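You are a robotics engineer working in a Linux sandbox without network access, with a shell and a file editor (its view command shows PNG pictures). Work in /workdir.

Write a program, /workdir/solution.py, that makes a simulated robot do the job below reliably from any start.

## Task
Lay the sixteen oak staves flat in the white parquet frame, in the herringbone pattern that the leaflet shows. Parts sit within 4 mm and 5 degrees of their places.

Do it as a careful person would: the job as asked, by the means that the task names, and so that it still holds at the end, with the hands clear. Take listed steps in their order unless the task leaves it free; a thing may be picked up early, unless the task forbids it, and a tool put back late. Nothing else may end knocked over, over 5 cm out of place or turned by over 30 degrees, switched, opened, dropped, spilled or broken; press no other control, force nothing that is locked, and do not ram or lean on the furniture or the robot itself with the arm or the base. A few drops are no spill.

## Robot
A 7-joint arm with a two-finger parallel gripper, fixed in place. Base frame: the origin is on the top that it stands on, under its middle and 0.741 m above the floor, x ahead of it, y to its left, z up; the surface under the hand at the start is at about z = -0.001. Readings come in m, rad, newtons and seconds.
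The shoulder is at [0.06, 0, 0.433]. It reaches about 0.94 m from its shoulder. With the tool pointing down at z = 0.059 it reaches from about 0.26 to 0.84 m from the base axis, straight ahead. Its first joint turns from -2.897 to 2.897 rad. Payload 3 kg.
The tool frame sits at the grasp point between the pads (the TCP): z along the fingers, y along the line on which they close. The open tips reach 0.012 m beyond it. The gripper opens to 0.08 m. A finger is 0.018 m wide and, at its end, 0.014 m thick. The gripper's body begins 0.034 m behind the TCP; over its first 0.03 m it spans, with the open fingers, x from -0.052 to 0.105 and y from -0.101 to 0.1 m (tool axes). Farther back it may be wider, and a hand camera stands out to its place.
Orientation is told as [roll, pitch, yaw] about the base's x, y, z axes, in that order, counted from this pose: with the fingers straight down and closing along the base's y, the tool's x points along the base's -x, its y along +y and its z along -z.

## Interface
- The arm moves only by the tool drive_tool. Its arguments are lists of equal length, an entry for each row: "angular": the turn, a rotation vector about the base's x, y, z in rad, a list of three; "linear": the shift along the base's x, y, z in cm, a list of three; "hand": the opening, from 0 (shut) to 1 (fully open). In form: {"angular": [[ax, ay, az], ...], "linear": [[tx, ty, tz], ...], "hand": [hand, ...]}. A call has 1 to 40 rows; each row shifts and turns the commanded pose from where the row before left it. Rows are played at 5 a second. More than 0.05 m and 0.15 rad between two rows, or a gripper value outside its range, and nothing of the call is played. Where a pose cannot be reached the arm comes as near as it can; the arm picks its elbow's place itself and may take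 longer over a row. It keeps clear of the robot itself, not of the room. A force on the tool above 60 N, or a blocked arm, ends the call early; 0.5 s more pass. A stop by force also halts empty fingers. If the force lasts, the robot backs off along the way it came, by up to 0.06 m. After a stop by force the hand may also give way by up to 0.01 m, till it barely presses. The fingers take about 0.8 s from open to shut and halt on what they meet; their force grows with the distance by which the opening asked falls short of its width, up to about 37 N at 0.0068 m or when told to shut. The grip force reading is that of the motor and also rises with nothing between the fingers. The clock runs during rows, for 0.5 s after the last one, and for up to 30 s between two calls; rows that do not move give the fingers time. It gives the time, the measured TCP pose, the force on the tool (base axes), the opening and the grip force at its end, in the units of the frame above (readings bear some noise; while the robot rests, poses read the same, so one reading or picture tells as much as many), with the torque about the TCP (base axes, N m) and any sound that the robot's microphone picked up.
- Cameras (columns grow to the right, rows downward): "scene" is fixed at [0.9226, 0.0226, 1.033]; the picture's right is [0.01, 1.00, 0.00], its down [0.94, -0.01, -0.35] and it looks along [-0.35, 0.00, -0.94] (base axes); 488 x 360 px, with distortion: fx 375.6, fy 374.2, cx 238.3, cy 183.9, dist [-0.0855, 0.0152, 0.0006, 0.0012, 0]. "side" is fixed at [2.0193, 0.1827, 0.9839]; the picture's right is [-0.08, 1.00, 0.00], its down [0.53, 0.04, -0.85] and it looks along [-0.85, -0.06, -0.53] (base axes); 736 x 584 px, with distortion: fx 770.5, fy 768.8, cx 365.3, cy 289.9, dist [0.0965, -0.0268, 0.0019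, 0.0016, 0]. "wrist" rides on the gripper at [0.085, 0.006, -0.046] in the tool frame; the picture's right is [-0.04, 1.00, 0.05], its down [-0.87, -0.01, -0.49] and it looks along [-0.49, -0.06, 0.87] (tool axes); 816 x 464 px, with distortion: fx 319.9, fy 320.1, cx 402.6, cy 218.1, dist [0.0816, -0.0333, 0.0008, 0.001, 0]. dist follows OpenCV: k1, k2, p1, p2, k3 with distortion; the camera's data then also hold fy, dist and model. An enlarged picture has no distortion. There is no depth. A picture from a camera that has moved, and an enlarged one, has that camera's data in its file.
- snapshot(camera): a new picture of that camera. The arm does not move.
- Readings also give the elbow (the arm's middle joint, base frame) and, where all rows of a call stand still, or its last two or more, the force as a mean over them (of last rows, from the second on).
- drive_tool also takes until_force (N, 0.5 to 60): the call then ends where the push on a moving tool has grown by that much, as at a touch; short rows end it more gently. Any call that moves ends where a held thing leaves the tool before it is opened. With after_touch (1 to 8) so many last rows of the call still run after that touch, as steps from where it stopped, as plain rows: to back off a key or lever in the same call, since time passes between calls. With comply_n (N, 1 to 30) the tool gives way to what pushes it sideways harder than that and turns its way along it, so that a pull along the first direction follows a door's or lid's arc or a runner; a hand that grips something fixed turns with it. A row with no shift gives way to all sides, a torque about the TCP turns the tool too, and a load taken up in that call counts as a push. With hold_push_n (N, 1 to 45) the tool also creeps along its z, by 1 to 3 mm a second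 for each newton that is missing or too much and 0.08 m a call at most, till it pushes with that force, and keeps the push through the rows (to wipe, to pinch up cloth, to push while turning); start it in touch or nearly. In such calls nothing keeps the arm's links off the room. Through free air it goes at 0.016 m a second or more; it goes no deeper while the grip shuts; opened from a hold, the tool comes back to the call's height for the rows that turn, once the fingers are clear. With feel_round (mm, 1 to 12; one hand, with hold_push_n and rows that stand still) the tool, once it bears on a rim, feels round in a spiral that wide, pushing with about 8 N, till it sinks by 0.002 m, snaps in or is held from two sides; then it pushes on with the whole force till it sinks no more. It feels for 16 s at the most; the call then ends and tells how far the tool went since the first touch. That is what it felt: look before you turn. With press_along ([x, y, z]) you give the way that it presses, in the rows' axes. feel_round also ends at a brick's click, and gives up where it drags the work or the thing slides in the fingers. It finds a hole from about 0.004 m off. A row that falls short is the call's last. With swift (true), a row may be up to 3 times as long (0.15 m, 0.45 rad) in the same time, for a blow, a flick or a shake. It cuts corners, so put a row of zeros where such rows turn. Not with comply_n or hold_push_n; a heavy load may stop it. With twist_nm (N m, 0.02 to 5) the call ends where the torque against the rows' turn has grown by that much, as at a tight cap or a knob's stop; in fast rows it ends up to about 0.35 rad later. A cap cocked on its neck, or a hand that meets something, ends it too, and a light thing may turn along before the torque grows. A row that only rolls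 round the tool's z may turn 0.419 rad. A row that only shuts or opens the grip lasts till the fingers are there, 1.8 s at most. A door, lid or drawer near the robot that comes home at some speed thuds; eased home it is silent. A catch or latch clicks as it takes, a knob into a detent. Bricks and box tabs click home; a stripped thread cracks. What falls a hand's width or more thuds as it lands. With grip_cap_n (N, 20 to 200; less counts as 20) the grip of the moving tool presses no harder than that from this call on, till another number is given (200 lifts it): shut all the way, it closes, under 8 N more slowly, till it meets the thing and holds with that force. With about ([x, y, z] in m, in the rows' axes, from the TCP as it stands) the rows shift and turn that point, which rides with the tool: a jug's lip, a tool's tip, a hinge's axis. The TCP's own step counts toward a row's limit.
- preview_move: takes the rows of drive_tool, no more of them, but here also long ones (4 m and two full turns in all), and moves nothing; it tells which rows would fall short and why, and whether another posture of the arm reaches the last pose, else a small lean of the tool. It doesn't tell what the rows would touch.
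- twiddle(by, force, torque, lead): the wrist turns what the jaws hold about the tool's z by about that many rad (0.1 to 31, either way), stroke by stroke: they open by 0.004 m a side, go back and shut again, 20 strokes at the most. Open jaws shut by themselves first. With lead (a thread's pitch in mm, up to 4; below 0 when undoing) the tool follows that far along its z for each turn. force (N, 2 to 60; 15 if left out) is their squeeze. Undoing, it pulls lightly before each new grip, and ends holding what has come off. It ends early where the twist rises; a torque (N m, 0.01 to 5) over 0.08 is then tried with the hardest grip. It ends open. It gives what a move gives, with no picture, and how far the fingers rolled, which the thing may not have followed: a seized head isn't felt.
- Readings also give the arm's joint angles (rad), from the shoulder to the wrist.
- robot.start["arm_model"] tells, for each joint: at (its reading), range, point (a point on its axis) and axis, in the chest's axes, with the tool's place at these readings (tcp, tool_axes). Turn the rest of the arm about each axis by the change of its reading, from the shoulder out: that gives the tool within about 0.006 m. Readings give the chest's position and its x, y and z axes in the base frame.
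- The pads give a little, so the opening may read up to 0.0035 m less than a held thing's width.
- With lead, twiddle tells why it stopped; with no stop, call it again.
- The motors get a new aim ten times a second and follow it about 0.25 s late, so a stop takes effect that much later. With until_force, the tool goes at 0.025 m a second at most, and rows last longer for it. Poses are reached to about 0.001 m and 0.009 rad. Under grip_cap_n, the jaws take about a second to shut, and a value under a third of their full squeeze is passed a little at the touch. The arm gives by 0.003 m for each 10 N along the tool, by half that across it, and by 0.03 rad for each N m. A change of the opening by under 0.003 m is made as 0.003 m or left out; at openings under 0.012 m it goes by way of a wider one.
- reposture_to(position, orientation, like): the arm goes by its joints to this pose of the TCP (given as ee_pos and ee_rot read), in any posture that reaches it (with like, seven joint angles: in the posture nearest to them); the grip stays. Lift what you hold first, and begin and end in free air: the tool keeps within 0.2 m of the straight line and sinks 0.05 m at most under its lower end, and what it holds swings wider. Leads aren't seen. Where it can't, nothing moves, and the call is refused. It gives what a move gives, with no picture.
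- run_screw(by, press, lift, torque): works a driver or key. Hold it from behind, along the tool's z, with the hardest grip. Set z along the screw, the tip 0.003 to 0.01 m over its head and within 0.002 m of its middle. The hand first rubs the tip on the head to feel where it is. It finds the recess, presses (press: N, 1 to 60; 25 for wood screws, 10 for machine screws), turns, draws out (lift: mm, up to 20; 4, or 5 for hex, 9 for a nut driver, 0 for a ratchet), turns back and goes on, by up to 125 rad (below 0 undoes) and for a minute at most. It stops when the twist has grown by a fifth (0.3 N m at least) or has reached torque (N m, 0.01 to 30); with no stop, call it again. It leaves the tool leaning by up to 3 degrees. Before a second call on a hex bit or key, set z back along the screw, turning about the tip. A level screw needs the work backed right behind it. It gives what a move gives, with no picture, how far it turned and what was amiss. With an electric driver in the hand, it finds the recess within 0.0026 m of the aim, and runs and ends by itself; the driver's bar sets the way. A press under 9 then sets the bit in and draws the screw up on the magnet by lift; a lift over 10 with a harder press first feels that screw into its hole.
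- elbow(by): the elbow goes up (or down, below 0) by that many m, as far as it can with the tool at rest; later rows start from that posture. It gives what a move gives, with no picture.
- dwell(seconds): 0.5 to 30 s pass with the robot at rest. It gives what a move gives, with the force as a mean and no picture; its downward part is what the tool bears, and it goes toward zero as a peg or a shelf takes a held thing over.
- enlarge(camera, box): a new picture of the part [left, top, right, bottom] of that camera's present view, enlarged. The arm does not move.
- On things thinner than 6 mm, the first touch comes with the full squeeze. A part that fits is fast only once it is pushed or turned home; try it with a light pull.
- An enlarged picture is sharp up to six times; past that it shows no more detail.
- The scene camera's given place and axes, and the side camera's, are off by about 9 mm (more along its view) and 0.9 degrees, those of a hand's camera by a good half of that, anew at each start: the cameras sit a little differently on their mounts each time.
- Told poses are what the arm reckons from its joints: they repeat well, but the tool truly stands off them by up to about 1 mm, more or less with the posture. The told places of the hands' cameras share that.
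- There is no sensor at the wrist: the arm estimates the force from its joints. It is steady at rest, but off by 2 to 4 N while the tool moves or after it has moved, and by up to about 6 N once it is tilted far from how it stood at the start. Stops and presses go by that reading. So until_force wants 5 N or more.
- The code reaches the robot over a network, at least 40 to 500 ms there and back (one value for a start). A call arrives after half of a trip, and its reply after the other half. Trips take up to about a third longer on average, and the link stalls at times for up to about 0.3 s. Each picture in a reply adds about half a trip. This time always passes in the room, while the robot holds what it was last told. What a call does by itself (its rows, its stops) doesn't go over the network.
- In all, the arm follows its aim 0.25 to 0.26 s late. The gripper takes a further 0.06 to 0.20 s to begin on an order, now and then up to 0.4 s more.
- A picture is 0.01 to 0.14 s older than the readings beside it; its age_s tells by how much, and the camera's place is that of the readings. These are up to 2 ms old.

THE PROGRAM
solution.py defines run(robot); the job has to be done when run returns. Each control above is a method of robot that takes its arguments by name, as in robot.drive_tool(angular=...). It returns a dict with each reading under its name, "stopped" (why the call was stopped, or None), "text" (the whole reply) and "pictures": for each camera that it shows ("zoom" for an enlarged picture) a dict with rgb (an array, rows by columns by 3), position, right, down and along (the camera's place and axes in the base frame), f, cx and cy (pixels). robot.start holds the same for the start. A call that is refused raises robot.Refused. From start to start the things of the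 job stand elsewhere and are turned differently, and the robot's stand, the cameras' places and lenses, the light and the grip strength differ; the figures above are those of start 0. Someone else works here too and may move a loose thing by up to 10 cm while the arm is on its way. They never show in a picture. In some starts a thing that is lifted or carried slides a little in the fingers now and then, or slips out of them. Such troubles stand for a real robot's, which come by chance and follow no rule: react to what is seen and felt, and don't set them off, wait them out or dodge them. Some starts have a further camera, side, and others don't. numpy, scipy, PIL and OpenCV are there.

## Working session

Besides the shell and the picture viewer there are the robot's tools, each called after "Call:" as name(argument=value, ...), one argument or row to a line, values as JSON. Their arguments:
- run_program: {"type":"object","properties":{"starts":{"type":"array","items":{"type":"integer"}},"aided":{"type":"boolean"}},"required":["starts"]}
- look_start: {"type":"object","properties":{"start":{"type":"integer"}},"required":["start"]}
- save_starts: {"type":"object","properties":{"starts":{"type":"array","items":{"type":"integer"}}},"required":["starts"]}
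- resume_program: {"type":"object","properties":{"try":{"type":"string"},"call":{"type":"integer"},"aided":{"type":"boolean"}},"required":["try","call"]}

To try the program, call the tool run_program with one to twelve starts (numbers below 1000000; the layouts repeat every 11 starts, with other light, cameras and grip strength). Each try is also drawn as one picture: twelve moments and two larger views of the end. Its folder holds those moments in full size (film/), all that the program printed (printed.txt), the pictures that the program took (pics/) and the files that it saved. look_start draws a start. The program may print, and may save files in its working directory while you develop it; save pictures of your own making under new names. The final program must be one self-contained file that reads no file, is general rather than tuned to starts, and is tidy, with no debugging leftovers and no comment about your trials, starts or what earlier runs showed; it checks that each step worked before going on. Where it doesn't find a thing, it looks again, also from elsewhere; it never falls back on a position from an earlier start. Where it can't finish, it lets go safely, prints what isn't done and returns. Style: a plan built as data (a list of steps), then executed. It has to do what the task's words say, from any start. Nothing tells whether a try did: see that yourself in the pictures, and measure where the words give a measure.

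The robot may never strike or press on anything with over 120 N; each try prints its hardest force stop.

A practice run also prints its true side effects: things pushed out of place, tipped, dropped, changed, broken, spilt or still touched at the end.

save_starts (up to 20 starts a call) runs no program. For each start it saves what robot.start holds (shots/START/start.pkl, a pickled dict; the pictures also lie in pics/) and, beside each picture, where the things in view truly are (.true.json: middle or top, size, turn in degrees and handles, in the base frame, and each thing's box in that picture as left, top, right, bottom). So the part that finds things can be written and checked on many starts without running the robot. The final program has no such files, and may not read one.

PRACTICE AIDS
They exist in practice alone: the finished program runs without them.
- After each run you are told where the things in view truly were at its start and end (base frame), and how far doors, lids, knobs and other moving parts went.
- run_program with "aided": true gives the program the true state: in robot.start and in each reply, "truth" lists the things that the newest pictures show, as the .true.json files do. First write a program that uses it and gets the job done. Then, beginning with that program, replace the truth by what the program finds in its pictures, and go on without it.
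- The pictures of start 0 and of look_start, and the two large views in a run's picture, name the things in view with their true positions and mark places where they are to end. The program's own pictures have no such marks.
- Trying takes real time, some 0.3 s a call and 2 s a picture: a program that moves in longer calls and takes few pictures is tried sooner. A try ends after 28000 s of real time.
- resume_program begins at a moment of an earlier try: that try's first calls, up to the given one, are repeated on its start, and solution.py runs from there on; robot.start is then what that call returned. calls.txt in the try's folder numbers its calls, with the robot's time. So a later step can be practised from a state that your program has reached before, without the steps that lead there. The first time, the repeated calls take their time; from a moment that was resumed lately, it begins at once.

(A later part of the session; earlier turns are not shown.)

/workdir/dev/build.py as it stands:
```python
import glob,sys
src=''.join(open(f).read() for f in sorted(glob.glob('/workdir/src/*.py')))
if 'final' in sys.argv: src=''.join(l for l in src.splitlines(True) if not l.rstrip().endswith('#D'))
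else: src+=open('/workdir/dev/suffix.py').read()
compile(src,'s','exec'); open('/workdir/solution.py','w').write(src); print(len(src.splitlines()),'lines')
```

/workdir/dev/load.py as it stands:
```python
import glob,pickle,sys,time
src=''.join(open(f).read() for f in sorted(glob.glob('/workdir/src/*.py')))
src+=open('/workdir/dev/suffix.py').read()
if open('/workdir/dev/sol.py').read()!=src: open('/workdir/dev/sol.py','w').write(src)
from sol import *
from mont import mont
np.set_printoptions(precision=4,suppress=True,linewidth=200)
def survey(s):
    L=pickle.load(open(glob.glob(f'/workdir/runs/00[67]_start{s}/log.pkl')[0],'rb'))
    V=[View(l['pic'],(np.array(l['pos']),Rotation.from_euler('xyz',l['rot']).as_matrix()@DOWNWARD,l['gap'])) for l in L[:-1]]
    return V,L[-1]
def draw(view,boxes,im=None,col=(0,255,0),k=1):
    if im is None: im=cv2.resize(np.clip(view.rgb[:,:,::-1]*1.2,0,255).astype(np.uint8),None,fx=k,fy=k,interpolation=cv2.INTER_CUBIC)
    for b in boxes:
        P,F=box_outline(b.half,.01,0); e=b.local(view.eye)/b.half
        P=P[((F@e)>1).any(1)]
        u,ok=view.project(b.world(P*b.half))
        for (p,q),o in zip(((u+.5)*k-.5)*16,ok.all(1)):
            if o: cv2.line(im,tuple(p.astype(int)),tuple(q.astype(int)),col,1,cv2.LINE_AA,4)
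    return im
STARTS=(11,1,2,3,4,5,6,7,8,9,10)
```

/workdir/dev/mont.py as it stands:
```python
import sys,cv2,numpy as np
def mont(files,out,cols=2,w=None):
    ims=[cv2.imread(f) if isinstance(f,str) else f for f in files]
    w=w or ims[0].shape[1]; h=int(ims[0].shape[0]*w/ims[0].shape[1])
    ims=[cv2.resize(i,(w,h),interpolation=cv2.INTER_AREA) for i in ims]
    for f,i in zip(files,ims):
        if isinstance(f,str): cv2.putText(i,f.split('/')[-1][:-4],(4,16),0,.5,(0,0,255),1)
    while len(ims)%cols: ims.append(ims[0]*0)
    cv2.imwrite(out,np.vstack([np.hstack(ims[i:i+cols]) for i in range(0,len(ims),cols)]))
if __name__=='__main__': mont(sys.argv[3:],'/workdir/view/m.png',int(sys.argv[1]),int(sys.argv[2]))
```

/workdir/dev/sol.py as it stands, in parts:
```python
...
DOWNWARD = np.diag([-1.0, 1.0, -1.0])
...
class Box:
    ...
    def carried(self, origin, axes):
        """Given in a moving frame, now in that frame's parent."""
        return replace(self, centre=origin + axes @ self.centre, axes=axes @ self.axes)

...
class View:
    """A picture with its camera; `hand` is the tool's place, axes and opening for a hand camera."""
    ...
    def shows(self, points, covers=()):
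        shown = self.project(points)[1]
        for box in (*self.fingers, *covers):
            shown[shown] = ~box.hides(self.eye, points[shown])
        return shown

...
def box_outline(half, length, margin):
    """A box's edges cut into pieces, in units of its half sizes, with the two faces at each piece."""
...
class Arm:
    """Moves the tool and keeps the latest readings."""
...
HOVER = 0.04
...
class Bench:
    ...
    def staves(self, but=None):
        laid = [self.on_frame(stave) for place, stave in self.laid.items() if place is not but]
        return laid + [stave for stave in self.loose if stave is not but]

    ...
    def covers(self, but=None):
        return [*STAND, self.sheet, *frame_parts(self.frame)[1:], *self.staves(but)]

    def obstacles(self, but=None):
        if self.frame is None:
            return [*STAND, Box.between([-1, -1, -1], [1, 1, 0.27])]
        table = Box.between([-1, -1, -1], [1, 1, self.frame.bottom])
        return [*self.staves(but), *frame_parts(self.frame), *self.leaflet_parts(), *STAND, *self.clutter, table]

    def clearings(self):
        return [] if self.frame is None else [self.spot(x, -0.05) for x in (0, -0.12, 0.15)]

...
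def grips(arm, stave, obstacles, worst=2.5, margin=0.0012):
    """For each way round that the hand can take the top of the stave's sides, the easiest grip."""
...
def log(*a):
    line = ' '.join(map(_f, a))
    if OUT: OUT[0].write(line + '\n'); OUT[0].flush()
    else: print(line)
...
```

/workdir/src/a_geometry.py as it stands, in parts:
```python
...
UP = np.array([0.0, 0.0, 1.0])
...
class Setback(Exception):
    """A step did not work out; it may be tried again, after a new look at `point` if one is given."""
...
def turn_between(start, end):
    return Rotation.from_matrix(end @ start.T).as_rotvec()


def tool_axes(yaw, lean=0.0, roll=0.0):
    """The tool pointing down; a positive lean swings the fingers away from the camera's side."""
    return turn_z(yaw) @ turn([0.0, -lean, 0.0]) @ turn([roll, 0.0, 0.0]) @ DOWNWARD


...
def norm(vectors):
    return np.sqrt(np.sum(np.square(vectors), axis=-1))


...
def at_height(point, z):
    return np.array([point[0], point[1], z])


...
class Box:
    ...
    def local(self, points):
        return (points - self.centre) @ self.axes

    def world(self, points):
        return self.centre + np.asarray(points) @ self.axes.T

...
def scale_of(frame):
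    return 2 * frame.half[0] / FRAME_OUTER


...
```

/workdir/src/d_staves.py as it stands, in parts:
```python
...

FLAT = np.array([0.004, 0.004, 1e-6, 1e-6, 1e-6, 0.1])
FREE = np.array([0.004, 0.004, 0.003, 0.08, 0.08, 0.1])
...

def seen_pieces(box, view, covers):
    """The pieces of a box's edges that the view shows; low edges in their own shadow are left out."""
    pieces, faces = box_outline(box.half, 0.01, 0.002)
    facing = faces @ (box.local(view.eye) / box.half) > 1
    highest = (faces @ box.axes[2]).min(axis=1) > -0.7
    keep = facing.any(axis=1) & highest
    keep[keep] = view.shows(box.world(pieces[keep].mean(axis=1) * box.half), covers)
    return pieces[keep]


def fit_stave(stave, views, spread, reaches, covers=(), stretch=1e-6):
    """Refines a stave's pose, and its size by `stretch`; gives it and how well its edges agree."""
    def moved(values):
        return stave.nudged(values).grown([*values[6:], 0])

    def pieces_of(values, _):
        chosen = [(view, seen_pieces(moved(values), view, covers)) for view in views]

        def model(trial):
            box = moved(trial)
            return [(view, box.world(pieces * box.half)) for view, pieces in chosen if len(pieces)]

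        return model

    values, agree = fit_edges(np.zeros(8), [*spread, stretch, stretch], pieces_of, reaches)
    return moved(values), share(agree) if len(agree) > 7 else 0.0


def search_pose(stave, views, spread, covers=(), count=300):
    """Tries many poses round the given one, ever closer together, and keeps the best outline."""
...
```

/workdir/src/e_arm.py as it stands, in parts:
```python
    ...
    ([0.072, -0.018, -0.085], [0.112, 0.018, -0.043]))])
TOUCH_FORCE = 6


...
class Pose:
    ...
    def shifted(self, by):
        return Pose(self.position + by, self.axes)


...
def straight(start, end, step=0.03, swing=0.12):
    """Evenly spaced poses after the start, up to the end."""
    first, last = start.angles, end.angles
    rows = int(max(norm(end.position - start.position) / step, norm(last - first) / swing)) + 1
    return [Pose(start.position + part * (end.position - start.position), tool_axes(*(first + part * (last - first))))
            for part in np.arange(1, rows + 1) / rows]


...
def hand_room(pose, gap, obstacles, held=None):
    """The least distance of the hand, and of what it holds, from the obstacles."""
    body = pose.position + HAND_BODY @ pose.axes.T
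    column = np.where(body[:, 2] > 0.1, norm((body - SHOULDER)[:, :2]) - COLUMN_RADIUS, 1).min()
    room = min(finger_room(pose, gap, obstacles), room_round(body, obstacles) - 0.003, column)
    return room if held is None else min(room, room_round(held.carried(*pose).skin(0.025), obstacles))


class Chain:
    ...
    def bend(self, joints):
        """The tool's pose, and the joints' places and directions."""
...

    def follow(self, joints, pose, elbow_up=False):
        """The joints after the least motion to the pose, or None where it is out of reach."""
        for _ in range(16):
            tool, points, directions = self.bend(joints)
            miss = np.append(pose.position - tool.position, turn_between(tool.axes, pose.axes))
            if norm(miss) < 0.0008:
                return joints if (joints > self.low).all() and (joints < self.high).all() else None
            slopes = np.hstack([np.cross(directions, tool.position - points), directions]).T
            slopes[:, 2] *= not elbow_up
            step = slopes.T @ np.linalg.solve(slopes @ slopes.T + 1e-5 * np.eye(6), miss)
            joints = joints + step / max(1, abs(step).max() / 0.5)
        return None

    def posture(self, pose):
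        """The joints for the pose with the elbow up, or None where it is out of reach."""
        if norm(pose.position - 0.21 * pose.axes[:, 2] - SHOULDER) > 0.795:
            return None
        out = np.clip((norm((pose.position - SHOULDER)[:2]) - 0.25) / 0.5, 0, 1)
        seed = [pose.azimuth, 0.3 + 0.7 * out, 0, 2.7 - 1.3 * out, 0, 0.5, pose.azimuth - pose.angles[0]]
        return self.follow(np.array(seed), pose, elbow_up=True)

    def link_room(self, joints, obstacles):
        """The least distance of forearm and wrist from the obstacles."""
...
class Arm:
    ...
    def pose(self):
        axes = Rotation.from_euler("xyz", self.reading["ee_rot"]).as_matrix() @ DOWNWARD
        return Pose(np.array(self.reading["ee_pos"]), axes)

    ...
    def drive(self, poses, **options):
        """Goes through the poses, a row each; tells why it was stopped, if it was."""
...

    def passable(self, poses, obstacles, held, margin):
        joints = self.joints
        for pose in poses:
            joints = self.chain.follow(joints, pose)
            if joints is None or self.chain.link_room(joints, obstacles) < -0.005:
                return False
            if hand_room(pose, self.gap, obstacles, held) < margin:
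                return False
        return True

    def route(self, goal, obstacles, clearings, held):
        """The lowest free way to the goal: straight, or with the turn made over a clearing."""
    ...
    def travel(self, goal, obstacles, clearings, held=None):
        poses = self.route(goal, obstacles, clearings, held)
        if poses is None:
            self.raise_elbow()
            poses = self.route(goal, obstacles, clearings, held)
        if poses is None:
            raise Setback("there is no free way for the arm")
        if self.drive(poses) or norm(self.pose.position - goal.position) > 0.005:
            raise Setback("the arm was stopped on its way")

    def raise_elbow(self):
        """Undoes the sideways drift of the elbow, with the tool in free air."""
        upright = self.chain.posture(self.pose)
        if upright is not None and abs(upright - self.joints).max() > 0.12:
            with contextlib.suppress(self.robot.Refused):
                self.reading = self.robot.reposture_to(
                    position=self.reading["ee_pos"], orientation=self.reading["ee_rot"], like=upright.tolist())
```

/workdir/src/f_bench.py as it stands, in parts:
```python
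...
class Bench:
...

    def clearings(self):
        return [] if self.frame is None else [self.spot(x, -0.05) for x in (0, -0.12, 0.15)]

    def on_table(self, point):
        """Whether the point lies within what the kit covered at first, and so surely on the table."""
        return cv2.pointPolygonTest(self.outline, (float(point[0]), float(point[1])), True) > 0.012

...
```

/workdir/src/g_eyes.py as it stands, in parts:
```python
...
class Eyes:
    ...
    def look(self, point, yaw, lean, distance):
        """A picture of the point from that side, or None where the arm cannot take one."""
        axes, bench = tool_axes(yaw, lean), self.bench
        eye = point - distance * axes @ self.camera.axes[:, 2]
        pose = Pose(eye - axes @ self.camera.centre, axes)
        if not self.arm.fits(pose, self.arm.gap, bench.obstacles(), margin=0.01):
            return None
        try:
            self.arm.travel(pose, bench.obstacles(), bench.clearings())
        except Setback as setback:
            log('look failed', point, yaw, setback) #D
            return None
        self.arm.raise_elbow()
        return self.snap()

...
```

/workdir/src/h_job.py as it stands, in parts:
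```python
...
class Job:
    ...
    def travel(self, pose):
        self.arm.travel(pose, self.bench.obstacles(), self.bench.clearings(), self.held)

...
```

```bash
cd /workdir && ls runs/009_start8 runs/009_start8/pics | head -30; grep -v "  pic" runs/009_start8/out.txt; cut -c1-150 runs/009_start8/calls.txt | head -12; cat > dev/rec.py <<'EOF'
from load import *
import sol
def unplain(x):
    if isinstance(x,list): return [unplain(i) for i in x]
    if isinstance(x,tuple):
        if x[0]=='dict': return {unplain(k):unplain(v) for k,v in x[1]}
        return getattr(sol,x[0])(**{k:unplain(v) for k,v in x[1]})
    return x
def state(s):
    b,h=unplain(s); b.laid={next(p for p in b.places if p==k):v for k,v in b.laid.items()}; return b,h
class Run:
    def __init__(s,name):
        s.dir=sorted(glob.glob(f'/workdir/runs/*{name}' if '_' in str(name) else f'/workdir/runs/*_start{name}'))[-1]
        s.L=pickle.load(open(s.dir+'/log.pkl','rb')); s.start=s.L['start']
        s.pics=[f for f in sorted(glob.glob(s.dir+'/pics/*.png')+glob.glob(s.dir+'/pics/*.jpg')) if not f.split('/')[-1].startswith('000')]
    def view(s,i):
        d=s.L['snaps'][i]; return View(dict(d['pic'],rgb=cv2.imread(s.pics[i if i>=0 else i-1])[:,:,::-1]),d['hand'],d['mount'])
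    def state(s,i): return state(s.L['snaps'][i]['state'])
    def arm(s,i):
        a=Arm(s); d=s.L['snaps'][i]; a.reading={'ee_pos':d['hand'][0],'ee_rot':Rotation.from_matrix(d['hand'][1]@DOWNWARD).as_euler('xyz'),'finger_gap':d['hand'][2],'joint angles':d['q']}; return a
    def shown(s,i,k=1):
        v=s.view(i); b,h=s.state(i)
        return draw(v,[b.frame,*b.staves()]+([h.carried(*v.hand[:2])] if h else []),k=k)
EOF
cd dev; python3 -c "
from rec import *
r=Run(8); print(len(r.pics),len(r.L['snaps']))
for d in r.L['snaps']: print(d['q'],d['hand'][0])
"
```

```text
runs/009_start8:
calls.txt
film
film.png
log.pkl
out.txt
pics
printed.txt
solution.py

runs/009_start8/pics:
000_scene.json
000_scene.png
000_side.json
000_side.png
000_wrist.json
000_wrist.png
004_wrist.json
004_wrist.png
008_wrist.json
008_wrist.png
012_wrist.json
012_wrist.png
014_wrist.json
014_wrist.png
018_wrist.json
018_wrist.png
022_wrist.json
022_wrist.png
026_wrist.json
STEP survey the bench 0 0
calibrate 9 [0.5 2.3 -4.5 0.9 12.6 1.1] [0.416 -0.248 0.007] -0.0428 1.03 1
calibrate 11 [0.6 1.7 -3.8 0.5 12.2 1.2] [0.416 -0.248 0.006] -0.0431 1.04 0.997
leaflet [-0.047 0.237 0.118] 0.855
STEP read the leaflet 58.8 5
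pattern 192
STEP find the staves 68.1 5
  stock short dark stave [-0.190 -0.237 0.004] 0.443
  stock square pale stave [0.186 0.049 0.004] 0.265
STEP lay the short pale stave at column 1, row 6 68.1 20
SETBACK there is no free way for the arm 84.2 12 None
SETBACK there is no free way for the arm 84.2 12 None
SETBACK there is no free way for the arm 84.2 12 None
SETBACK there is no free way for the arm 84.2 12 None
SETBACK there is no free way for the arm 84.2 12 None
SETBACK there is no free way for the arm 84.2 12 None
SETBACK there is no free way for the arm 84.2 12 None
SETBACK there is no free way for the arm 84.2 12 None
END 84.2 36
1 3.9 s drive_tool
2 5.7 s reposture_to
3 5.7 s snapshot
4 9.4 s drive_tool
5 10.7 s reposture_to
6 10.8 s snapshot
7 14.6 s drive_tool
8 16.1 s reposture_to
9 16.1 s snapshot
10 20.0 s drive_tool
11 20.0 s snapshot
12 23.9 s drive_tool
13 12
[-0.588 -0.295 -0.016  2.368 -0.019  1.415 -0.04 ] [ 0.3673 -0.2165  0.4219]
[-1.391 -0.513 -0.037  2.803  0.084  1.396  0.162] [ 0.1111 -0.2235  0.336 ]
[-0.639  0.152 -0.012  2.566  0.417  0.642  0.602] [ 0.3971 -0.2299  0.1973]
[-0.412  0.349  0.11   1.864  0.297  1.031  1.141] [ 0.6567 -0.1448  0.3297]
[-0.494  0.22   0.04   2.098 -0.058  0.92  -0.37 ] [ 0.5565 -0.2478  0.309 ]
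[-0.731  0.108 -0.007  2.7   -0.152  0.419 -0.552] [ 0.3478 -0.2628  0.1886]
[-0.864 -0.469 -0.058  2.925 -0.047  0.588 -3.131] [ 0.2716 -0.2733  0.3097]
[-0.792  0.309  0.04   2.429 -0.031  0.405 -2.255] [ 0.4188 -0.3325  0.1809]
[-0.737  0.005  0.124  2.505  0.387  0.86  -2.431] [ 0.427  -0.2122  0.2705]
[-0.71   0.572  0.024  2.464 -0.096  0.105 -2.124] [ 0.4146 -0.2783  0.074 ]
[-0.487  0.538 -0.047  2.564  0.564  0.047 -1.045] [ 0.3847 -0.2474  0.0751]
[-0.449  0.36   0.038  2.332  0.527  0.642 -2.384] [ 0.5151 -0.1652  0.1736]
```

```bash
cd /workdir && python3 - <<'EOF'
p='/workdir/src/e_arm.py'; s=open(p).read()
a=s.index("    def follow("); b=s.index("    def posture(")
s=s[:a]+'''    def follow(self, joints, pose, straightening=0):
        """The joints after the least motion to the pose, or None where it is out of reach.

        For the first rounds of `straightening`, the spare freedom untwists upper arm and forearm.
        """
        for round_ in range(16 + straightening):
            tool, points, directions = self.bend(joints)
            miss = np.append(pose.position - tool.position, turn_between(tool.axes, pose.axes))
            if norm(miss) < 0.0008 and round_ >= straightening:
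                return joints if (joints > self.low).all() and (joints < self.high).all() else None
            slopes = np.hstack([np.cross(directions, tool.position - points), directions]).T
            step = slopes.T @ np.linalg.solve(slopes @ slopes.T + 1e-5 * np.eye(6), miss)
            if round_ < straightening:
                spare = np.linalg.svd(slopes)[2][-1]
                step -= spare * np.clip((TWIST * spare) @ (joints + step) / ((TWIST * spare) @ spare), -0.3, 0.3)
            joints = joints + step / max(1, abs(step).max() / 0.5)
        return None

'''+s[b:]
s=s.replace("pose, elbow_up=True)","pose, straightening=5)").replace("TOUCH_FORCE = 6\n","TWIST = np.array([0, 0, 1, 0, 0.15, 0, 0])\nTOUCH_FORCE = 6\n")
s=s.replace('''            raise Setback("there is no free way for the arm")''','''            log('noway', self.pose.position, self.pose.angles, self.joints, goal.position, goal.angles, self.gap, [hand_room(e, self.gap, obstacles, held) for e in (self.pose, goal)]) #D
            raise Setback("there is no free way for the arm")''')
open(p,'w').write(s)
EOF
tail -8 runs/009_start8/calls.txt; cd dev; python3 -c "
from rec import *
r=Run(8); b,h=state(r.L['state']); a=r.arm(11)
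for st in b.loose:
  if st.kind==b.places[0].kind:
    for g in grips(a,st,b.obstacles(st)):
        goal=g.pose.shifted(HOVER*UP); print(st.centre,g.cost,goal.angles,a.chain.posture(goal), a.route(goal,b.obstacles(),b.clearings(),None) is not None)
        q=a.joints; last=Pose(at_height(goal.position,a.pose.position[2]),goal.axes)
        for p in straight(a.pose,last)+straight(last,goal):
            q0=q;q=a.chain.follow(q,p)
            if q is None: print('fail',q0,p.position);break
            if hand_room(p,.05,b.obstacles())<.007 or a.chain.link_room(q,b.obstacles())<0: print(p.position,hand_room(p,.05,b.obstacles()),a.chain.link_room(q,b.obstacles()))
"
```

```text
33 57.0 s drive_tool
34 58.8 s drive_tool
35 62.7 s drive_tool
36 67.1 s drive_tool
37 68.1 s reposture_to
38 68.1 s snapshot
39 84.2 s drive_tool
40 100.5 s snapshot
[ 0.0397 -0.2486  0.0045] 0.0625 [ 1.5679 -0.      0.    ] [-1.6525  0.5849  0.      2.9786 -0.0002 -0.4219 -3.2202] False
fail [-0.6252 -0.0216 -0.1576  2.9643  0.3582  0.329  -2.6738] [ 0.2355 -0.2143  0.1736]
[ 0.0397 -0.2486  0.0045] 0.0625 [-1.5737  0.     -0.    ] [-1.6525  0.5848  0.      2.9784 -0.0002 -0.4216 -0.0786] False
fail [-0.5501  0.0114 -0.0358  2.984   1.3908  0.0466 -1.7078] [ 0.2226 -0.2165  0.1736]
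[ 0.1561 -0.2513  0.0045] 0.0625 [ 1.5129  0.     -0.    ] [-1.2056  0.5672  0.0001  2.9356 -0.0003 -0.3612 -2.7182] False
fail [-0.6111 -0.0004 -0.1885  2.953   0.2927  0.2713 -2.5995] [ 0.239  -0.2314  0.1736]
[ 0.1561 -0.2513  0.0045] 0.0625 [-1.6287 -0.      0.    ] [-1.2057  0.5671  0.0001  2.9354 -0.0003 -0.3609  0.4232] False
fail [-0.3891  0.0503 -0.1791  2.9724  0.9323  0.0095 -0.9195] [ 0.2625 -0.2258  0.1736]
```

```bash
cd /workdir && python3 - <<'EOF'
import re
p='/workdir/src/e_arm.py'; s=open(p).read()
a=s.index("    def passable("); b=s.index("    def raise_elbow(")
s=s[:a]+'''    def route(self, goal, obstacles, held):
        """A free way to the goal: straight if that will do, else by ever wider detours."""
        start, chance = self.pose, np.random.default_rng(0)
        ends = [(end.position, hand_room(end, self.gap, obstacles, held)) for end in (start, goal)]

        def joints_after(joints, poses):
            for pose in poses:
                margin = min(0.012, *(room + 0.15 * norm(pose.position - end) for end, room in ends)) - 0.003
                if hand_room(pose, self.gap, obstacles, held) < margin:
                    return None
                joints = self.chain.follow(joints, pose)
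                if joints is None or self.chain.link_room(joints, obstacles) < -0.008:
                    return None
            return joints

        reached = [([start], self.joints)]
        for attempt in range(1200):
            way, joints = reached[int(len(reached) * chance.random() ** 0.5) if attempt % 3 else 0]
            if attempt:
                last, spread = way[-1], min(0.01 + 0.001 * attempt, 0.2) * chance.uniform(0.3, 1)
                parts = np.clip(chance.uniform(-0.2, 1.2, 4), 0, 1)
                position = last.position + parts[[0, 0, 1]] * (goal.position - last.position)
                position += spread * np.append(chance.normal(size=2), chance.uniform(-0.2, 1 if held is None else 0.4))
                angles = last.angles + parts[[2, 3, 3]] * (goal.angles - last.angles)
                angles += spread * chance.normal(size=3) * ([4, 2, 1] if held is None else [4, 0, 0])
                leg = straight(last, Pose(position, tool_axes(*angles)))
                way, joints = [*way, *leg, leg[-1]], joints_after(joints, leg)
            if joints is not None:
                if joints_after(joints, straight(way[-1], goal)) is not None:
                    if attempt > 100: log('  route', attempt, len(way)) #D
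                    return way[1:] + straight(way[-1], goal)
                reached.append((way, joints))
        return None

    def travel(self, goal, obstacles, held=None):
        for _ in range(2):
            poses = self.route(goal, obstacles, held)
            if not poses: log('noway', self.pose.position, self.pose.angles, self.joints, goal.position, goal.angles, self.gap, [hand_room(e, self.gap, obstacles, held) for e in (self.pose, goal)]) #D
            if poses and self.drive(poses):
                raise Setback("the arm was stopped on its way")
            if poses and norm(self.pose.position - goal.position) < 0.005 \\
                    and norm(turn_between(self.pose.axes, goal.axes)) < 0.05:
                return
            log('short', goal.position, goal.angles, self.joints, self.reading['text'][:200]) #D
            self.raise_elbow()
        raise Setback("there is no free way for the arm")

'''+s[b:]
open(p,'w').write(s)
p='/workdir/src/f_bench.py'; s=open(p).read()
a=s.index("    def clearings("); b=s.index("    def on_table("); s=s[:a]+s[b:]
open(p,'w').write(s)
for p in ('/workdir/src/g_eyes.py','/workdir/src/h_job.py'):
    s=open(p).read(); s=s.replace(", self.bench.clearings()","").replace(", bench.clearings()",""); open(p,'w').write(s)
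EOF
python3 dev/build.py
```

```text
1849 lines
```

Call:
run_program(
  starts=[8],
  aided=true,
)

```text
start 8: the program ran to its end; ended at 1606 s after 755 calls; force stops 1, the hardest at 60 N; side effects: none; picture: runs/010_start8/film.png
truly, at the start (base frame, m): parquet frame middle [0.417, -0.249, 0.006], turned -2.0 degrees; short pale stave middle [0.157, -0.253, 0.005], turned 87.0 degrees; square pale stave middle [0.627, -0.134, 0.005], turned 96.0 degrees; long dark stave middle [0.233, -0.177, 0.005], turned 83.0 degrees; long dark stave middle [0.648, -0.426, 0.005], turned 85.0 degrees; long dark stave middle [0.025, -0.369, 0.005], turned -97.0 degrees; short dark stave middle [0.128, -0.359, 0.005], turned -101.0 degrees; square dark stave middle [0.227, -0.286, 0.005], turned 68.0 degrees; square pale stave middle [0.115, -0.155, 0.005], turned 96.0 degrees; short pale stave middle [0.04, -0.25, 0.005], turned 90.0 degrees; long pale stave middle [0.21, -0.389, 0.005], turned 79.0 degrees; long pale stave middle [0.679, -0.281, 0.005], turned -113.0 degrees; long pale stave middle [0.737, -0.417, 0.005], turned -63.0 degrees; long pale stave middle [0.591, -0.435, 0.005], turned 86.0 degrees; square dark stave middle [0.712, -0.158, 0.005], turned 63.0 degrees; short dark stave middle [0.766, -0.293, 0.005], turned 73.0 degrees
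truly, at the end (base frame, m): parquet frame middle [0.404, -0.249, 0.006], turned -3.0 degrees; short pale stave middle [0.326, -0.14, 0.017], turned -3.0 degrees; square pale stave middle [0.303, -0.18, 0.017], turned 177.0 degrees; long dark stave middle [0.504, -0.318, 0.017], turned 87.0 degrees; long dark stave middle [0.385, -0.185, 0.017], turned 86.0 degrees; long dark stave middle [0.342, -0.224, 0.017], turned -93.0 degrees; short dark stave middle [0.46, -0.336, 0.017], turned -93.0 degrees; square dark stave middle [0.418, -0.352, 0.017], turned 87.0 degrees; square pale stave middle [0.514, -0.151, 0.017], turned 177.0 degrees; short pale stave middle [0.489, -0.191, 0.017], turned 176.0 degrees; long pale stave middle [0.466, -0.231, 0.017], turned -3.0 degrees; long pale stave middle [0.335, -0.35, 0.017], turned 177.0 degrees; long pale stave middle [0.422, -0.27, 0.017], turned -3.0 degrees; long pale stave middle [0.378, -0.309, 0.017], turned -3.0 degrees; square dark stave middle [0.471, -0.148, 0.017], turned 87.0 degrees; short dark stave middle [0.428, -0.167, 0.017], turned 86.0 degrees
0
```

```bash
cd /workdir; grep -v "  pic" runs/010_start8/out.txt | cut -c1-220 | head -120
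```

```text
STEP survey the bench 0 0
calibrate 9 [0.4 2.5 -4.8 0.9 12.8 1.0] [0.416 -0.248 0.007] -0.0426 1.04 1
calibrate 11 [0.4 1.9 -4.1 0.5 12.7 1.2] [0.416 -0.248 0.006] -0.0429 1.04 1
leaflet [-0.047 0.237 0.118] 0.859
STEP read the leaflet 47.9 5
pattern 192
STEP find the staves 56.6 5
  stock short dark stave [-0.190 -0.237 0.005] 0.461
STEP lay the short pale stave at column 1, row 6 56.6 21
 see short pale stave [0.069 -0.599 -0.000] [-0.000 -0.000 -0.509] 0.929 0.319 1
 grip short pale stave [0.157 -0.251 0.005] 0.0625 -1.13 [0.303 0.127 0.331]
 see short pale stave [1.3 0.5 0.0] [0.1 -2.9 0.9] 0.905 0.126 1
 frame [0.455 -0.018 -0.014] -0.0327 15 16
 insert [-0.8 166.6 -208.0 0.8] h 1.88 8.5 err [0.514 0.092] [-0.101 0.138 0.060] [-1.0 -0.7 -0.5]
 home [-0.226 0.128] [2.2 -0.8 -0.9]
 frame [-0.001 0.151 0.001] 0.345 9 9
 see short pale stave [-1.3 0.6 0.0] [-0.0 -0.0 -1.7] 0.615 0.223 1
 laid [-3.0 -9.8] -1.67 proud 0.0967
 drag short pale stave [0.334 -0.151 0.017] [0.002 0.011 -0.000] [-0.504 -0.000 0.000] True 0.196 [-0.8 -1.0 6.5] None
 frame [-2.2 0.8 -0.1] 0.0415 6 6
 see short pale stave [1.5 -1.7 -0.0] [-0.0 0.0 -1.3] 0.679 0.239 1
 laid [0.084 -0.331] -1.3 proud 0.197
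STEP lay the square pale stave at column 1, row 5 121 22
 see square pale stave [0.637 0.131 -0.000] [-0.000 -0.000 0.518] 1 0.212 1
grain square pale stave 0.183 42.8
 grip square pale stave [0.626 -0.133 0.005] 0.0625 -1.43 [0.443 0.537 0.330]
 see square pale stave [-2.8 0.4 -2.5] [0.100 0.713 -0.309] 0.714 0.115 1
 frame [-1.7 -0.8 -0.1] 0.0411 12 12
 insert [-0.8 208.0 -166.6 0.3] h 5.43 5.61 err [0.388 -0.624] [0.121 -0.201 0.031] [-2.9 1.1 12.6]
 home [-0.150 0.048] [2.2 -0.1 -0.5]
 frame [-0.002 0.542 0.004] 0.245 10 10
 see square pale stave [2.9 1.1 -0.0] [-0.000 -0.000 0.015] 1 0.198 1
 laid [1.3 1.9] 0.0148 proud 0.197
STEP lay the long dark stave at column 1, row 2 151 22
 see long dark stave [0.8 -1.0 -0.0] [-0.000 0.000 0.156] 0.806 -0.172 1
 grip long dark stave [0.612 -0.240 0.005] 0.0625 -0.929 [-0.010 0.425 0.231]
 see long dark stave [1.0 -0.1 -2.4] [0.117 -0.572 0.029] 1 -0.155 1
 frame [-2.3 -0.3 -0.2] 0.334 15 15
 insert [-0.8 208.0 -42.2 2.5] h -1.48 5.79 err [-0.4 1.0] [-0.128 -0.511 0.210] [0.9 0.0 0.7]
 home [0.7 1.0] [1.7 -1.5 0.6]
 frame [-0.210 0.435 -0.082] -0.134 19 19
 see long dark stave [-1.9 -0.2 0.0] [0.000 0.000 -0.184] 0.917 -0.164 1
 laid [-0.5 2.2] -0.184 proud 0.197
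STEP lay the long dark stave at column 2, row 3 182 23
 see long dark stave [0.104 -0.841 -0.000] [-0.000 -0.000 -0.052] 0.944 -0.0863 1
 grip long dark stave [0.025 -0.368 0.005] 0.0625 -0.929 [0.793 -0.081 0.131]
 see long dark stave [0.5 0.0 -1.5] [0.100 -0.343 0.044] 0.966 -0.195 1
 frame [-0.313 0.329 -0.056] 0.0905 18 18
 insert [0.8 166.6 -83.7 -0.7] h 6.81 6.63 err [0.122 0.224] [-0.173 -0.010 0.033] [0.600 0.800 0.700]
 home [-0.059 0.138] [0.095 0.203 -0.600]
 frame [-0.160 0.199 -0.195] 0.0257 18 18
 see long dark stave [-0.632 0.059 -0.000] [-0.000 -0.000 0.266] 0.75 -0.135 1
 laid [0.128 -0.686] 0.266 proud -0.00332
STEP lay the long dark stave at column 3, row 4 210 24
 see long pale stave [-0.445 -0.801 0.000] [0.000 -0.000 -0.107] 0.972 0.288 1
 drag long pale stave [0.589 -0.434 0.005] [-0.017 0.011 0.000] [-0.688 -0.000 0.000] True -0.469 [1.7 0.3 2.2] None
 see long dark stave [0.3 -1.3 0.0] [0.000 -0.000 0.417] 0.667 -0.211 1
 grip long dark stave [0.647 -0.424 0.005] 0.0625 -0.929 [-0.885 -0.028 -0.069]
 see long dark stave [0.7 0.1 -2.3] [0.256 -0.509 0.165] 1 -0.247 0.997
 frame [-0.179 -0.761 -0.243] -0.00589 17 17
 insert [0.0 125.1 -125.1 0.8] h 6.12 5.96 err [-0.069 -0.265] [0.107 -0.033 0.251] [0.2 -0.5 1.2]
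 home [0.143 -0.039] [-0.303 0.092 -0.500]
 frame [0.008 0.103 -0.051] -0.0836 20 20
 see long dark stave [-1.1 0.5 -0.0] [0.000 0.000 -0.307] 0.846 -0.249 1
 laid [-1.1 0.2] -0.307 proud 0.297
STEP lay the short dark stave at column 4, row 5 274 36
 see short dark stave [0.2 -1.0 0.0] [0.000 0.000 0.071] 0.5 -0.175 1
 grip short dark stave [0.765 -0.292 0.005] 0.0625 -1.43 [-0.008 -0.138 0.431]
 see short dark stave [1.9 0.2 -2.8] [-0.145 -0.300 0.126] 1 -0.323 0.993
 frame [-0.842 0.051 -0.010] -0.169 11 11
 insert [-1.3 83.7 -166.6 0.8] h 5.2 5.34 err [0.296 -0.527] [0.013 -0.031 0.177] [-0.1 -0.5 1.8]
 home [0.608 -0.811] [1.9 -0.0 -0.7]
 frame [-0.246 0.211 0.000] -0.118 13 13
 see short dark stave [-1.3 0.4 0.0] [0.000 0.000 0.063] 0.857 -0.245 1
 laid [-1.6 -0.7] 0.063 proud 0.0967
STEP lay the square dark stave at column 5, row 6 302 37
 see square dark stave [0.6 -0.9 -0.0] [-0.0 -0.0 1.1] 0.6 -0.214 1
grain square dark stave 5.09 0.379
 grip square dark stave [0.711 -0.158 0.005] 0.0625 -1.43 [0.529 -0.070 0.331]
 see square dark stave [3.4 -0.1 -3.2] [0.5 -1.2 0.5] 1 -0.497 0.983
 frame [0.416 0.298 0.008] 0.0807 18 18
 insert [-2.1 42.2 -208.0 0.8] h 5.47 5.28 err [0.335 -0.430] [-0.082 -0.141 -0.183] [0.2 0.5 2.5]
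 home [0.539 -0.519] [2.8 -0.2 0.2]
 frame [-0.146 -0.108 -0.002] 0.118 22 22
 see square dark stave [-3.2 -0.1 -0.0] [-0.000 0.000 -0.733] 0.765 -0.274 1
 laid [-2.0 -2.4] -0.733 proud -0.203
 drag square dark stave [0.472 -0.147 0.017] [-0.001 0.004 0.000] [-0.605 -0.000 0.000] True 0.0967 [0.8 -0.4 5.3] None
 frame [0.609 0.561 -0.007] 0.0915 8 8
 see square dark stave [-1.4 -0.6 -0.0] [-0.000 -0.000 0.214] 0.667 -0.213 1
 laid [-2.1 -0.0] 0.214 proud -0.103
STEP lay the square pale stave at column 6, row 6 351 38
 see square pale stave [-0.172 0.105 -0.000] [-0.000 -0.000 0.133] 0.85 0.296 1
 drag square pale stave [0.115 -0.154 0.005] [0.010 -0.100 0.000] [-1.6 -0.8 0.0] True 0.424 [-1.4 1.6 0.9] None
 frame [0.791 -0.163 0.037] -0.0113 61 61
 see square pale stave [0.169 0.284 0.000] [0.000 0.000 0.133] 0.8 0.285 1
 drag square pale stave [0.115 -0.154 0.005] [-0.016 -0.099 0.000] [-1.4 -0.8 0.0] True 0.643 [-1.4 0.3 0.2] None
 frame [-0.230 0.208 -0.011] 0.00127 61 61
 see square pale stave [0.118 0.373 0.000] [0.000 -0.000 -0.601] 0.85 0.312 1
 drag square pale stave [0.115 -0.155 0.005] [-0.015 -0.099 0.000] [-1.8 -0.8 0.0] True 0.532 [-1.8 0.7 0.6] None
 frame [0.060 -0.058 -0.018] 0.00154 61 61
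 see square pale stave [-0.166 0.205 0.000] [-0.000 0.000 -0.745] 0.8 0.294 1
 drag square pale stave [0.115 -0.155 0.005] [-0.015 -0.099 0.000] [-1.5 -0.8 -0.0] True 0.554 [-2.0 -0.1 1.2] None
  route 209 62
 frame [-0.499 -0.335 0.050] 0.00336 61 61
 see square pale stave [0.205 0.452 0.000] [0.000 -0.000 -0.597] 0.85 0.292 1
 drag square pale stave [0.115 -0.156 0.005] [-0.015 -0.099 0.000] [-1.6 -0.8 -0.0] True 0.438 [-0.7 0.2 2.1] None
look failed [0.109 -0.238 -0.007] 1.43 the arm was stopped on its way
look failed [0.109 -0.238 -0.007] -1.37 the arm was stopped on its way
look failed [0.109 -0.238 -0.007] -1.37 the arm was stopped on its way
look failed [0.109 -0.238 -0.007] 0.234 the arm was stopped on its way
 frame [0.9 -0.1 0.0] -0.188 54 54
 see square pale stave [0.346 0.791 0.001] [0.000 0.000 -0.293] 0.85 0.301 1
 drag square pale stave [0.115 -0.157 0.005] [-0.015 -0.099 0.000] [-1.3 -0.8 0.0] True 0.405 [-0.3 -1.7 1.8] None
SETBACK no square pale stave came free 720 59 None
look failed [0.110 -0.237 -0.007] 1.44 the arm was stopped on its way
look failed [0.110 -0.237 -0.007] -1.36 the arm was stopped on its way
look failed [0.110 -0.237 -0.007] -1.36 the arm was stopped on its way
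look failed [0.110 -0.237 -0.007] 0.238 the arm was stopped on its way
look failed [0.110 -0.237 -0.007] -2.76 the arm was stopped on its way
  route 206 47
```

```bash
cd /workdir && grep -v "  pic" runs/010_start8/out.txt | cut -c1-200 | tail -n +121 | grep -v "look failed\| frame\|route" | grep "SETB\|drag\|laid\|insert\|END\|skim" | tail -32; grep -n "stop" runs/010_start8/calls.txt | head -3; cd dev; python3 -c "
from rec import *
r=Run(8); print([t['size'] for t in r.L['end'][:4]], scale_of(r.state(20)[0].frame))
I=[i for i in range(len(r.L['snaps'])) if r.state(i)[1]]
print(I)
mont([r.shown(i,3)[240:1140,750:1650] for i in (I[1],I[2],I[6],I[9],I[1]+1,I[-1])],'/workdir/view/m.png',3,600)
"
```

```text
 drag square pale stave [0.115 -0.158 0.005] [-0.013 -0.099 0.000] [-1.4 -0.8 0.0] True 0.488 [-1.7 0.7 2.3] None
 drag square pale stave [0.114 -0.163 0.005] [-0.014 -0.099 0.000] [-1.6 -0.8 -0.0] True 0.223 [-1.6 1.5 0.6] None
SETBACK no square pale stave came free 1.09e+03 83 None
 drag square pale stave [0.113 -0.173 0.005] [0.007 -0.080 0.000] [1.6 0.4 -0.0] True 0.737 [-1.4 0.6 0.6] None
 drag square pale stave [0.114 -0.174 0.005] [-0.011 -0.079 0.000] [2.2 0.5 0.0] True 0.444 [-0.4 1.8 8.2] None
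 insert [-2.5 0.8 -208.0 0.8] h 7.25 7.34 err [-0.251 -0.527] [0.156 -0.061 0.139] [-0.5 1.2 0.3]
 laid [0.188 -0.789] 1.79 proud -0.00332
 insert [-2.1 0.8 -166.6 -0.9] h 5.72 5.88 err [0.168 -0.118] [-0.184 -0.142 0.180] [-0.6 0.8 1.6]
 laid [-1.3 0.9] -0.217 proud -0.00332
 insert [-0.8 125.1 -0.8 2.7] h -1.22 6.73 err [-0.096 -0.887] [0.021 -0.046 -0.229] [-0.3 1.3 1.3]
 laid [-2.9 -1.5] -0.26 proud -0.00332
 insert [-1.7 0.8 -125.1 -0.2] h 6.79 6.79 err [0.371 -0.144] [-0.020 0.227 0.082] [-0.5 1.5 1.1]
 laid [-0.8 1.5] -0.57 proud -0.103
SETBACK there is no room to grip the long pale stave 1.34e+03 102 None
 drag long pale stave [0.736 -0.416 0.005] [-0.023 0.044 0.000] [-0.512 0.190 -0.009] True -0.554 [1.3 0.1 3.2] None
 insert [-0.1 42.2 -43.5 0.6] h 6.13 6.35 err [-0.1 0.9] [0.170 0.058 0.169] [-0.5 0.9 1.7]
 laid [-2.3 0.9] 0.0993 proud 0.0967
 drag long pale stave [0.583 -0.354 0.005] [0.019 -0.007 0.000] [-0.595 -0.000 0.000] True -0.269 [-2.5 1.4 3.9] None
 insert [-1.1 83.7 -1.9 -0.3] h 6.37 6.42 err [-0.135 -0.266] [0.051 -0.027 0.090] [0.5 1.5 2.5]
 laid [0.242 0.857] 0.499 proud 0.197
 insert [-3.3 83.7 -0.8 1.6] h 18.4 5.34 err [1.1 -0.6] [-0.213 -0.237 0.327] [1.4 1.4 0.4]
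 insert [-3.3 83.7 -0.8 1.6] h 18.4 5.33 err [1.4 -0.1] [0.046 -0.082 0.290] [0.700 0.700 0.400]
 insert [-3.3 83.7 -0.8 1.6] h 10.5 5.55 err [0.859 0.030] [-0.200 -0.149 0.034] [0.8 1.0 0.6]
 insert [-3.3 83.7 -0.8 1.6] h 19.9 5.07 err [0.776 -0.203] [-0.185 0.408 -0.078] [-0.6 1.0 0.0]
 insert [-3.3 83.7 -0.8 1.6] h 5.11 5.46 err [0.769 0.279] [0.081 -0.081 -0.102] [0.700 0.600 0.400]
 laid [-1.8 1.8] 0.154 proud -0.203
 insert [-0.1 42.2 -0.8 1.5] h 5.75 5.94 err [0.4 1.5] [-0.143 -0.018 -0.014] [-0.7 2.0 1.8]
 laid [0.5 -1.6] 0.243 proud -0.103
 drag long dark stave [0.232 -0.177 0.005] [-0.027 -0.022 0.000] [-1.3 -0.0 0.0] True 0.431 [-0.2 2.0 4.3] None
 insert [0.1 0.8 -0.8 1.4] h 8.54 7.21 err [0.298 -0.117] [0.185 -0.188 0.062] [-0.1 1.1 -1.3]
 laid [0.360 -0.094] 0.585 proud -0.103
END 1.61e+03 316
[[0.286, 0.286, 0.025], [0.082, 0.041, 0.023], [0.041, 0.041, 0.023], [0.124, 0.041, 0.023]] 1.0361929613230265
[13, 17, 20, 23, 28, 31, 34, 90, 93, 96, 99, 105, 110, 113, 114, 115, 116, 117, 120, 125]
```

View /workdir/view/m.png

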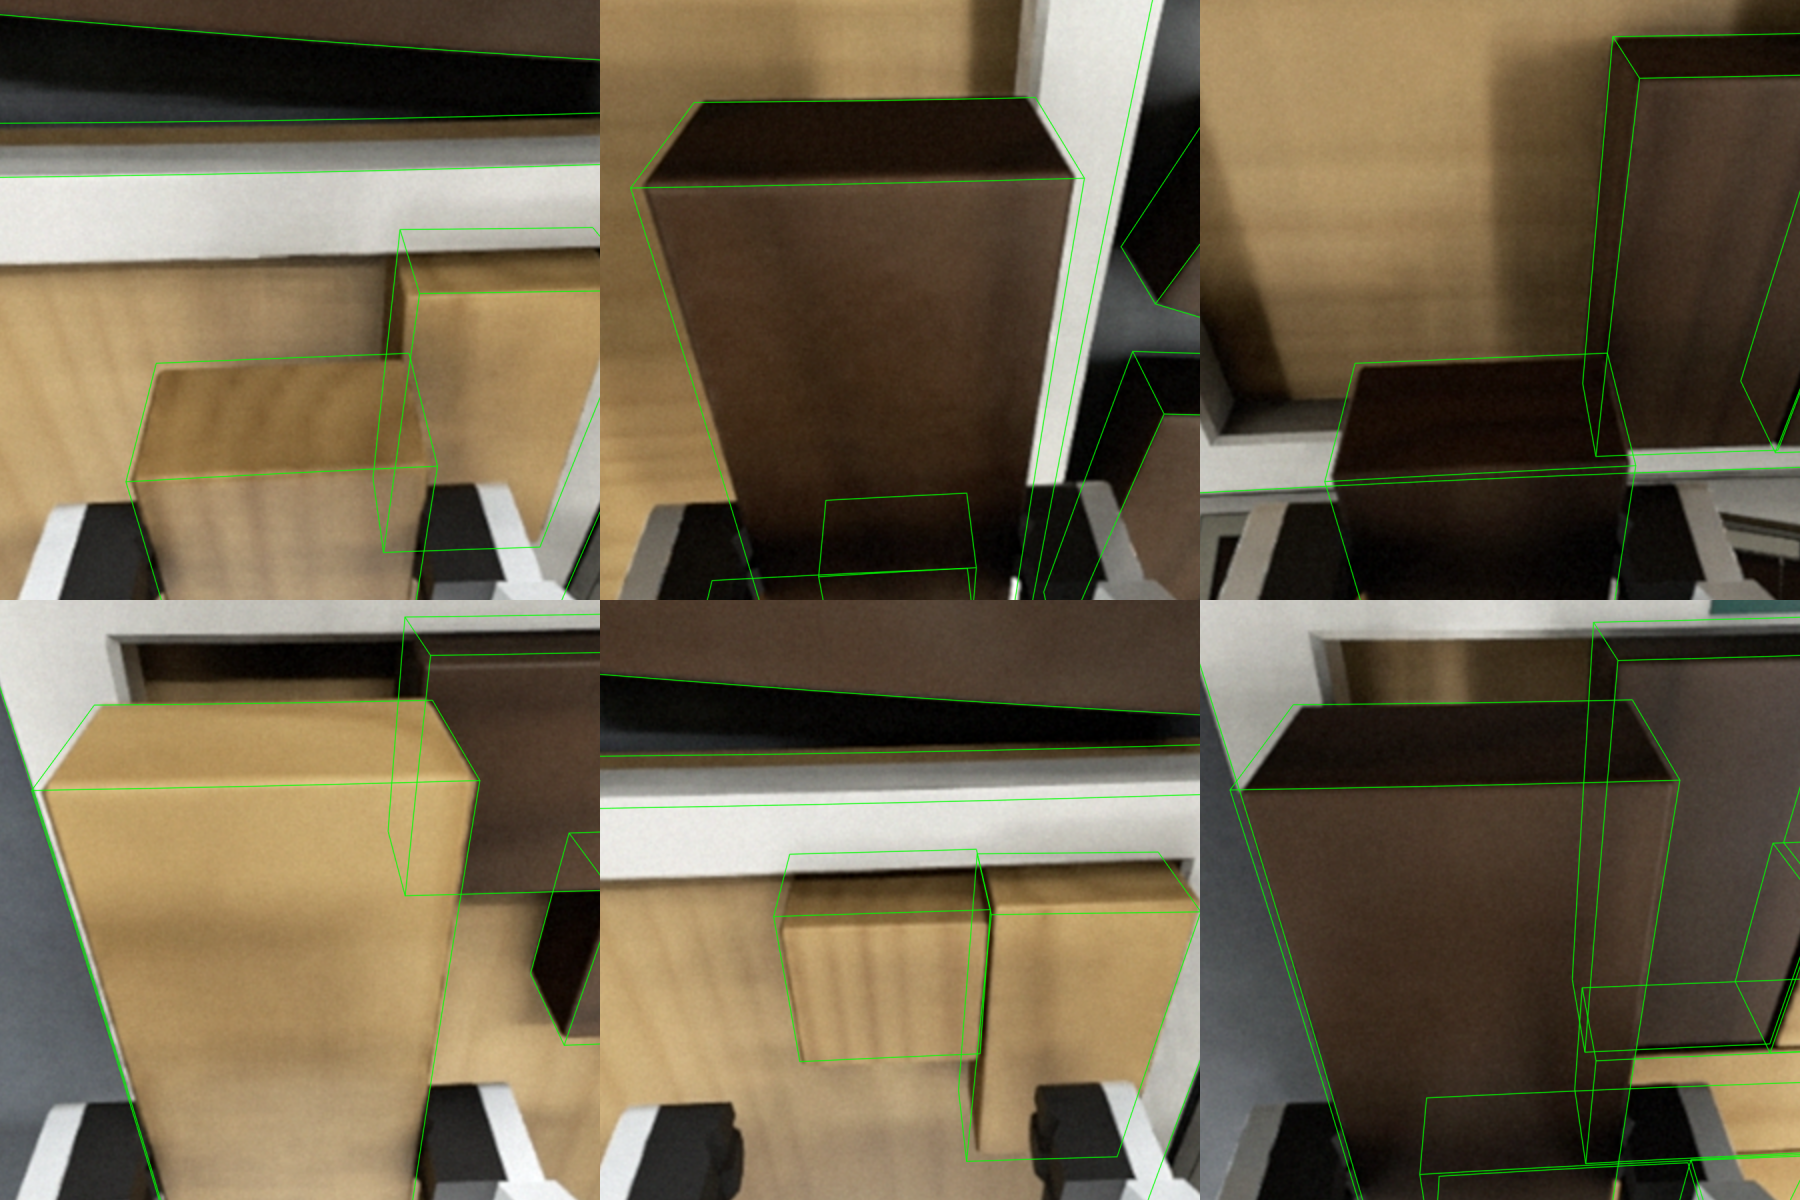

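```bash
cd /workdir && python3 - <<'EOF'
p='/workdir/src/d_staves.py'; s=open(p).read()
a=s.index("def seen_pieces"); b=s.index("def fit_stave")
s=s[:a]+'''def seen_pieces(stave, view, covers):
    """The pieces of a stave's bevelled edges that the view shows; low edges in their own shadow are left out."""
    pieces, faces = box_outline(stave.half, 0.01, 0.002)
    facing = (faces * (stave.local(view.eye) - pieces.mean(axis=1) * stave.half)[:, None]).sum(axis=2)
    rising = faces @ stave.axes[2]
    keep = (facing > 0).any(axis=1) & (rising.min(axis=1) > -0.7)
    keep[keep] = view.shows(stave.world(pieces[keep].mean(axis=1) * stave.half), covers)
    nearer = np.eye(2)[facing.argmax(axis=1)]
    inset = np.where((facing.sum(axis=1) > 0)[:, None], nearer, 1 - nearer)
    crease = (facing > 0).all(axis=1)
    inset[crease] = 0.5 + CREASE * (rising - rising[:, ::-1])[crease]
    return (pieces - BEVEL * (inset[..., None] * faces).sum(axis=1)[:, None] / stave.half)[keep]


'''+s[b:]
s=s.replace("FLAT = np","BEVEL = 0.001\nCREASE = 0\nFLAT = np")
open(p,'w').write(s)
EOF
cd dev; cat > t10.py <<'EOF'
from rec import *
r=Run(sys.argv[1]); n=len(r.L['snaps'])
I=[i for i in range(n) if r.state(i)[1] and not r.state(i-1)[1]]
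D=[]
for i in I:
    b,h=r.state(i); v=r.view(i); v0=r.view(i-1); b0,_=r.state(i-1)
    st=min(b0.loose,key=lambda s:norm(s.centre-v0.hand[0])); D.append((h.carried(*v.hand[:2]),v,st,v0,b0.covers(st)))
for bev,cr in [(0,0),(.0008,0),(.001,0),(.0012,0),(.0015,0),(.001,.5),(.0012,.5),(.0015,.5),(.0012,-.5)]:
    sol.BEVEL=bev; sol.CREASE=cr; R=[]
    for h,v,st,v0,cov in D:
        sp=(abs(h.axes.T@v.hand[1])@np.array([[0.005, 0.001, 0.003], [0.01, 0.08, 0.01]]).T).T.ravel()
        f,ag=fit_stave(search_pose(h,[v],sp),[v],sp,(.0015,.001)); d=(f.centre-h.centre)@v.hand[1]*1000; w=np.degrees(turn_between(h.axes,f.axes)@v.hand[1])
        g,ag0=fit_stave(search_pose(st,[v0],FLAT,cov),[v0],FLAT,(.0015,.001),cov,.003)
        R.append([h.cells,h.pale,*d,*w,ag,ag0,*(g.half-st.half)[:2]*2000])
    R=np.array(R); print(bev,cr,np.median(R[:,2:],0).round(2),'sd',R[:,2:].std(0).round(2),[np.median(R[R[:,0]==c,4]).round(1) for c in (1,2,3)])
EOF
python3 t10.py 8
```

```text
0 0 [-1.16  0.1   2.05 -0.   -0.52 -0.04  1.    1.   -1.32 -0.82] sd [0.76 0.27 0.82 0.23 0.63 0.46 0.07 0.04 0.86 0.18] [np.float64(2.7), np.float64(2.3), np.float64(1.6)]
0.0008 0 [-0.34  0.09  1.28 -0.08 -0.32 -0.    1.    1.   -0.63 -0.38] sd [0.72 0.22 0.8  0.26 0.66 0.34 0.07 0.01 0.55 0.23] [np.float64(1.9), np.float64(1.5), np.float64(0.8)]
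0.001 0 [-0.14  0.08  1.01 -0.13 -0.26 -0.01  1.    1.   -0.37 -0.29] sd [0.7  0.27 0.79 0.25 0.68 0.47 0.07 0.   0.54 0.25] [np.float64(1.7), np.float64(1.3), np.float64(0.7)]
0.0012 0 [ 0.1   0.09  0.9  -0.08 -0.21 -0.02  1.    1.   -0.1  -0.2 ] sd [0.72 0.2  0.81 0.25 0.67 0.23 0.08 0.   0.54 0.29] [np.float64(1.5), np.float64(1.2), np.float64(0.4)]
0.0015 0 [ 0.4   0.1   0.55 -0.06 -0.15  0.01  1.    1.    0.19 -0.07] sd [0.71 0.21 0.81 0.19 0.69 0.32 0.07 0.   0.55 0.34] [np.float64(1.2), np.float64(0.9), np.float64(0.1)]
0.001 0.5 [-0.51  0.09  0.87 -0.02  0.23  0.07  0.98  1.   -0.93 -0.28] sd [0.66 0.24 0.82 0.15 0.61 0.32 0.07 0.   0.58 0.21] [np.float64(1.5), np.float64(1.2), np.float64(0.4)]
0.0012 0.5 [-0.46  0.11  0.66 -0.11  0.31  0.02  0.97  1.   -0.8  -0.17] sd [0.61 0.2  0.8  0.26 0.62 0.34 0.09 0.01 0.57 0.21] [np.float64(1.2), np.float64(1.0), np.float64(0.2)]
0.0015 0.5 [-0.43  0.11  0.43 -0.14  0.47  0.03  0.95  1.   -0.62 -0.02] sd [0.57 0.2  0.79 0.21 0.64 0.28 0.09 0.02 0.57 0.22] [np.float64(0.9), np.float64(0.7), np.float64(0.0)]
0.0012 -0.5 [ 0.22  0.09  1.07 -0.12 -0.68  0.    0.98  0.96  0.63 -0.21] sd [0.88 0.24 0.83 0.19 1.05 0.33 0.08 0.04 0.66 0.58] [np.float64(1.8), np.float64(1.3), np.float64(0.7)]
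```

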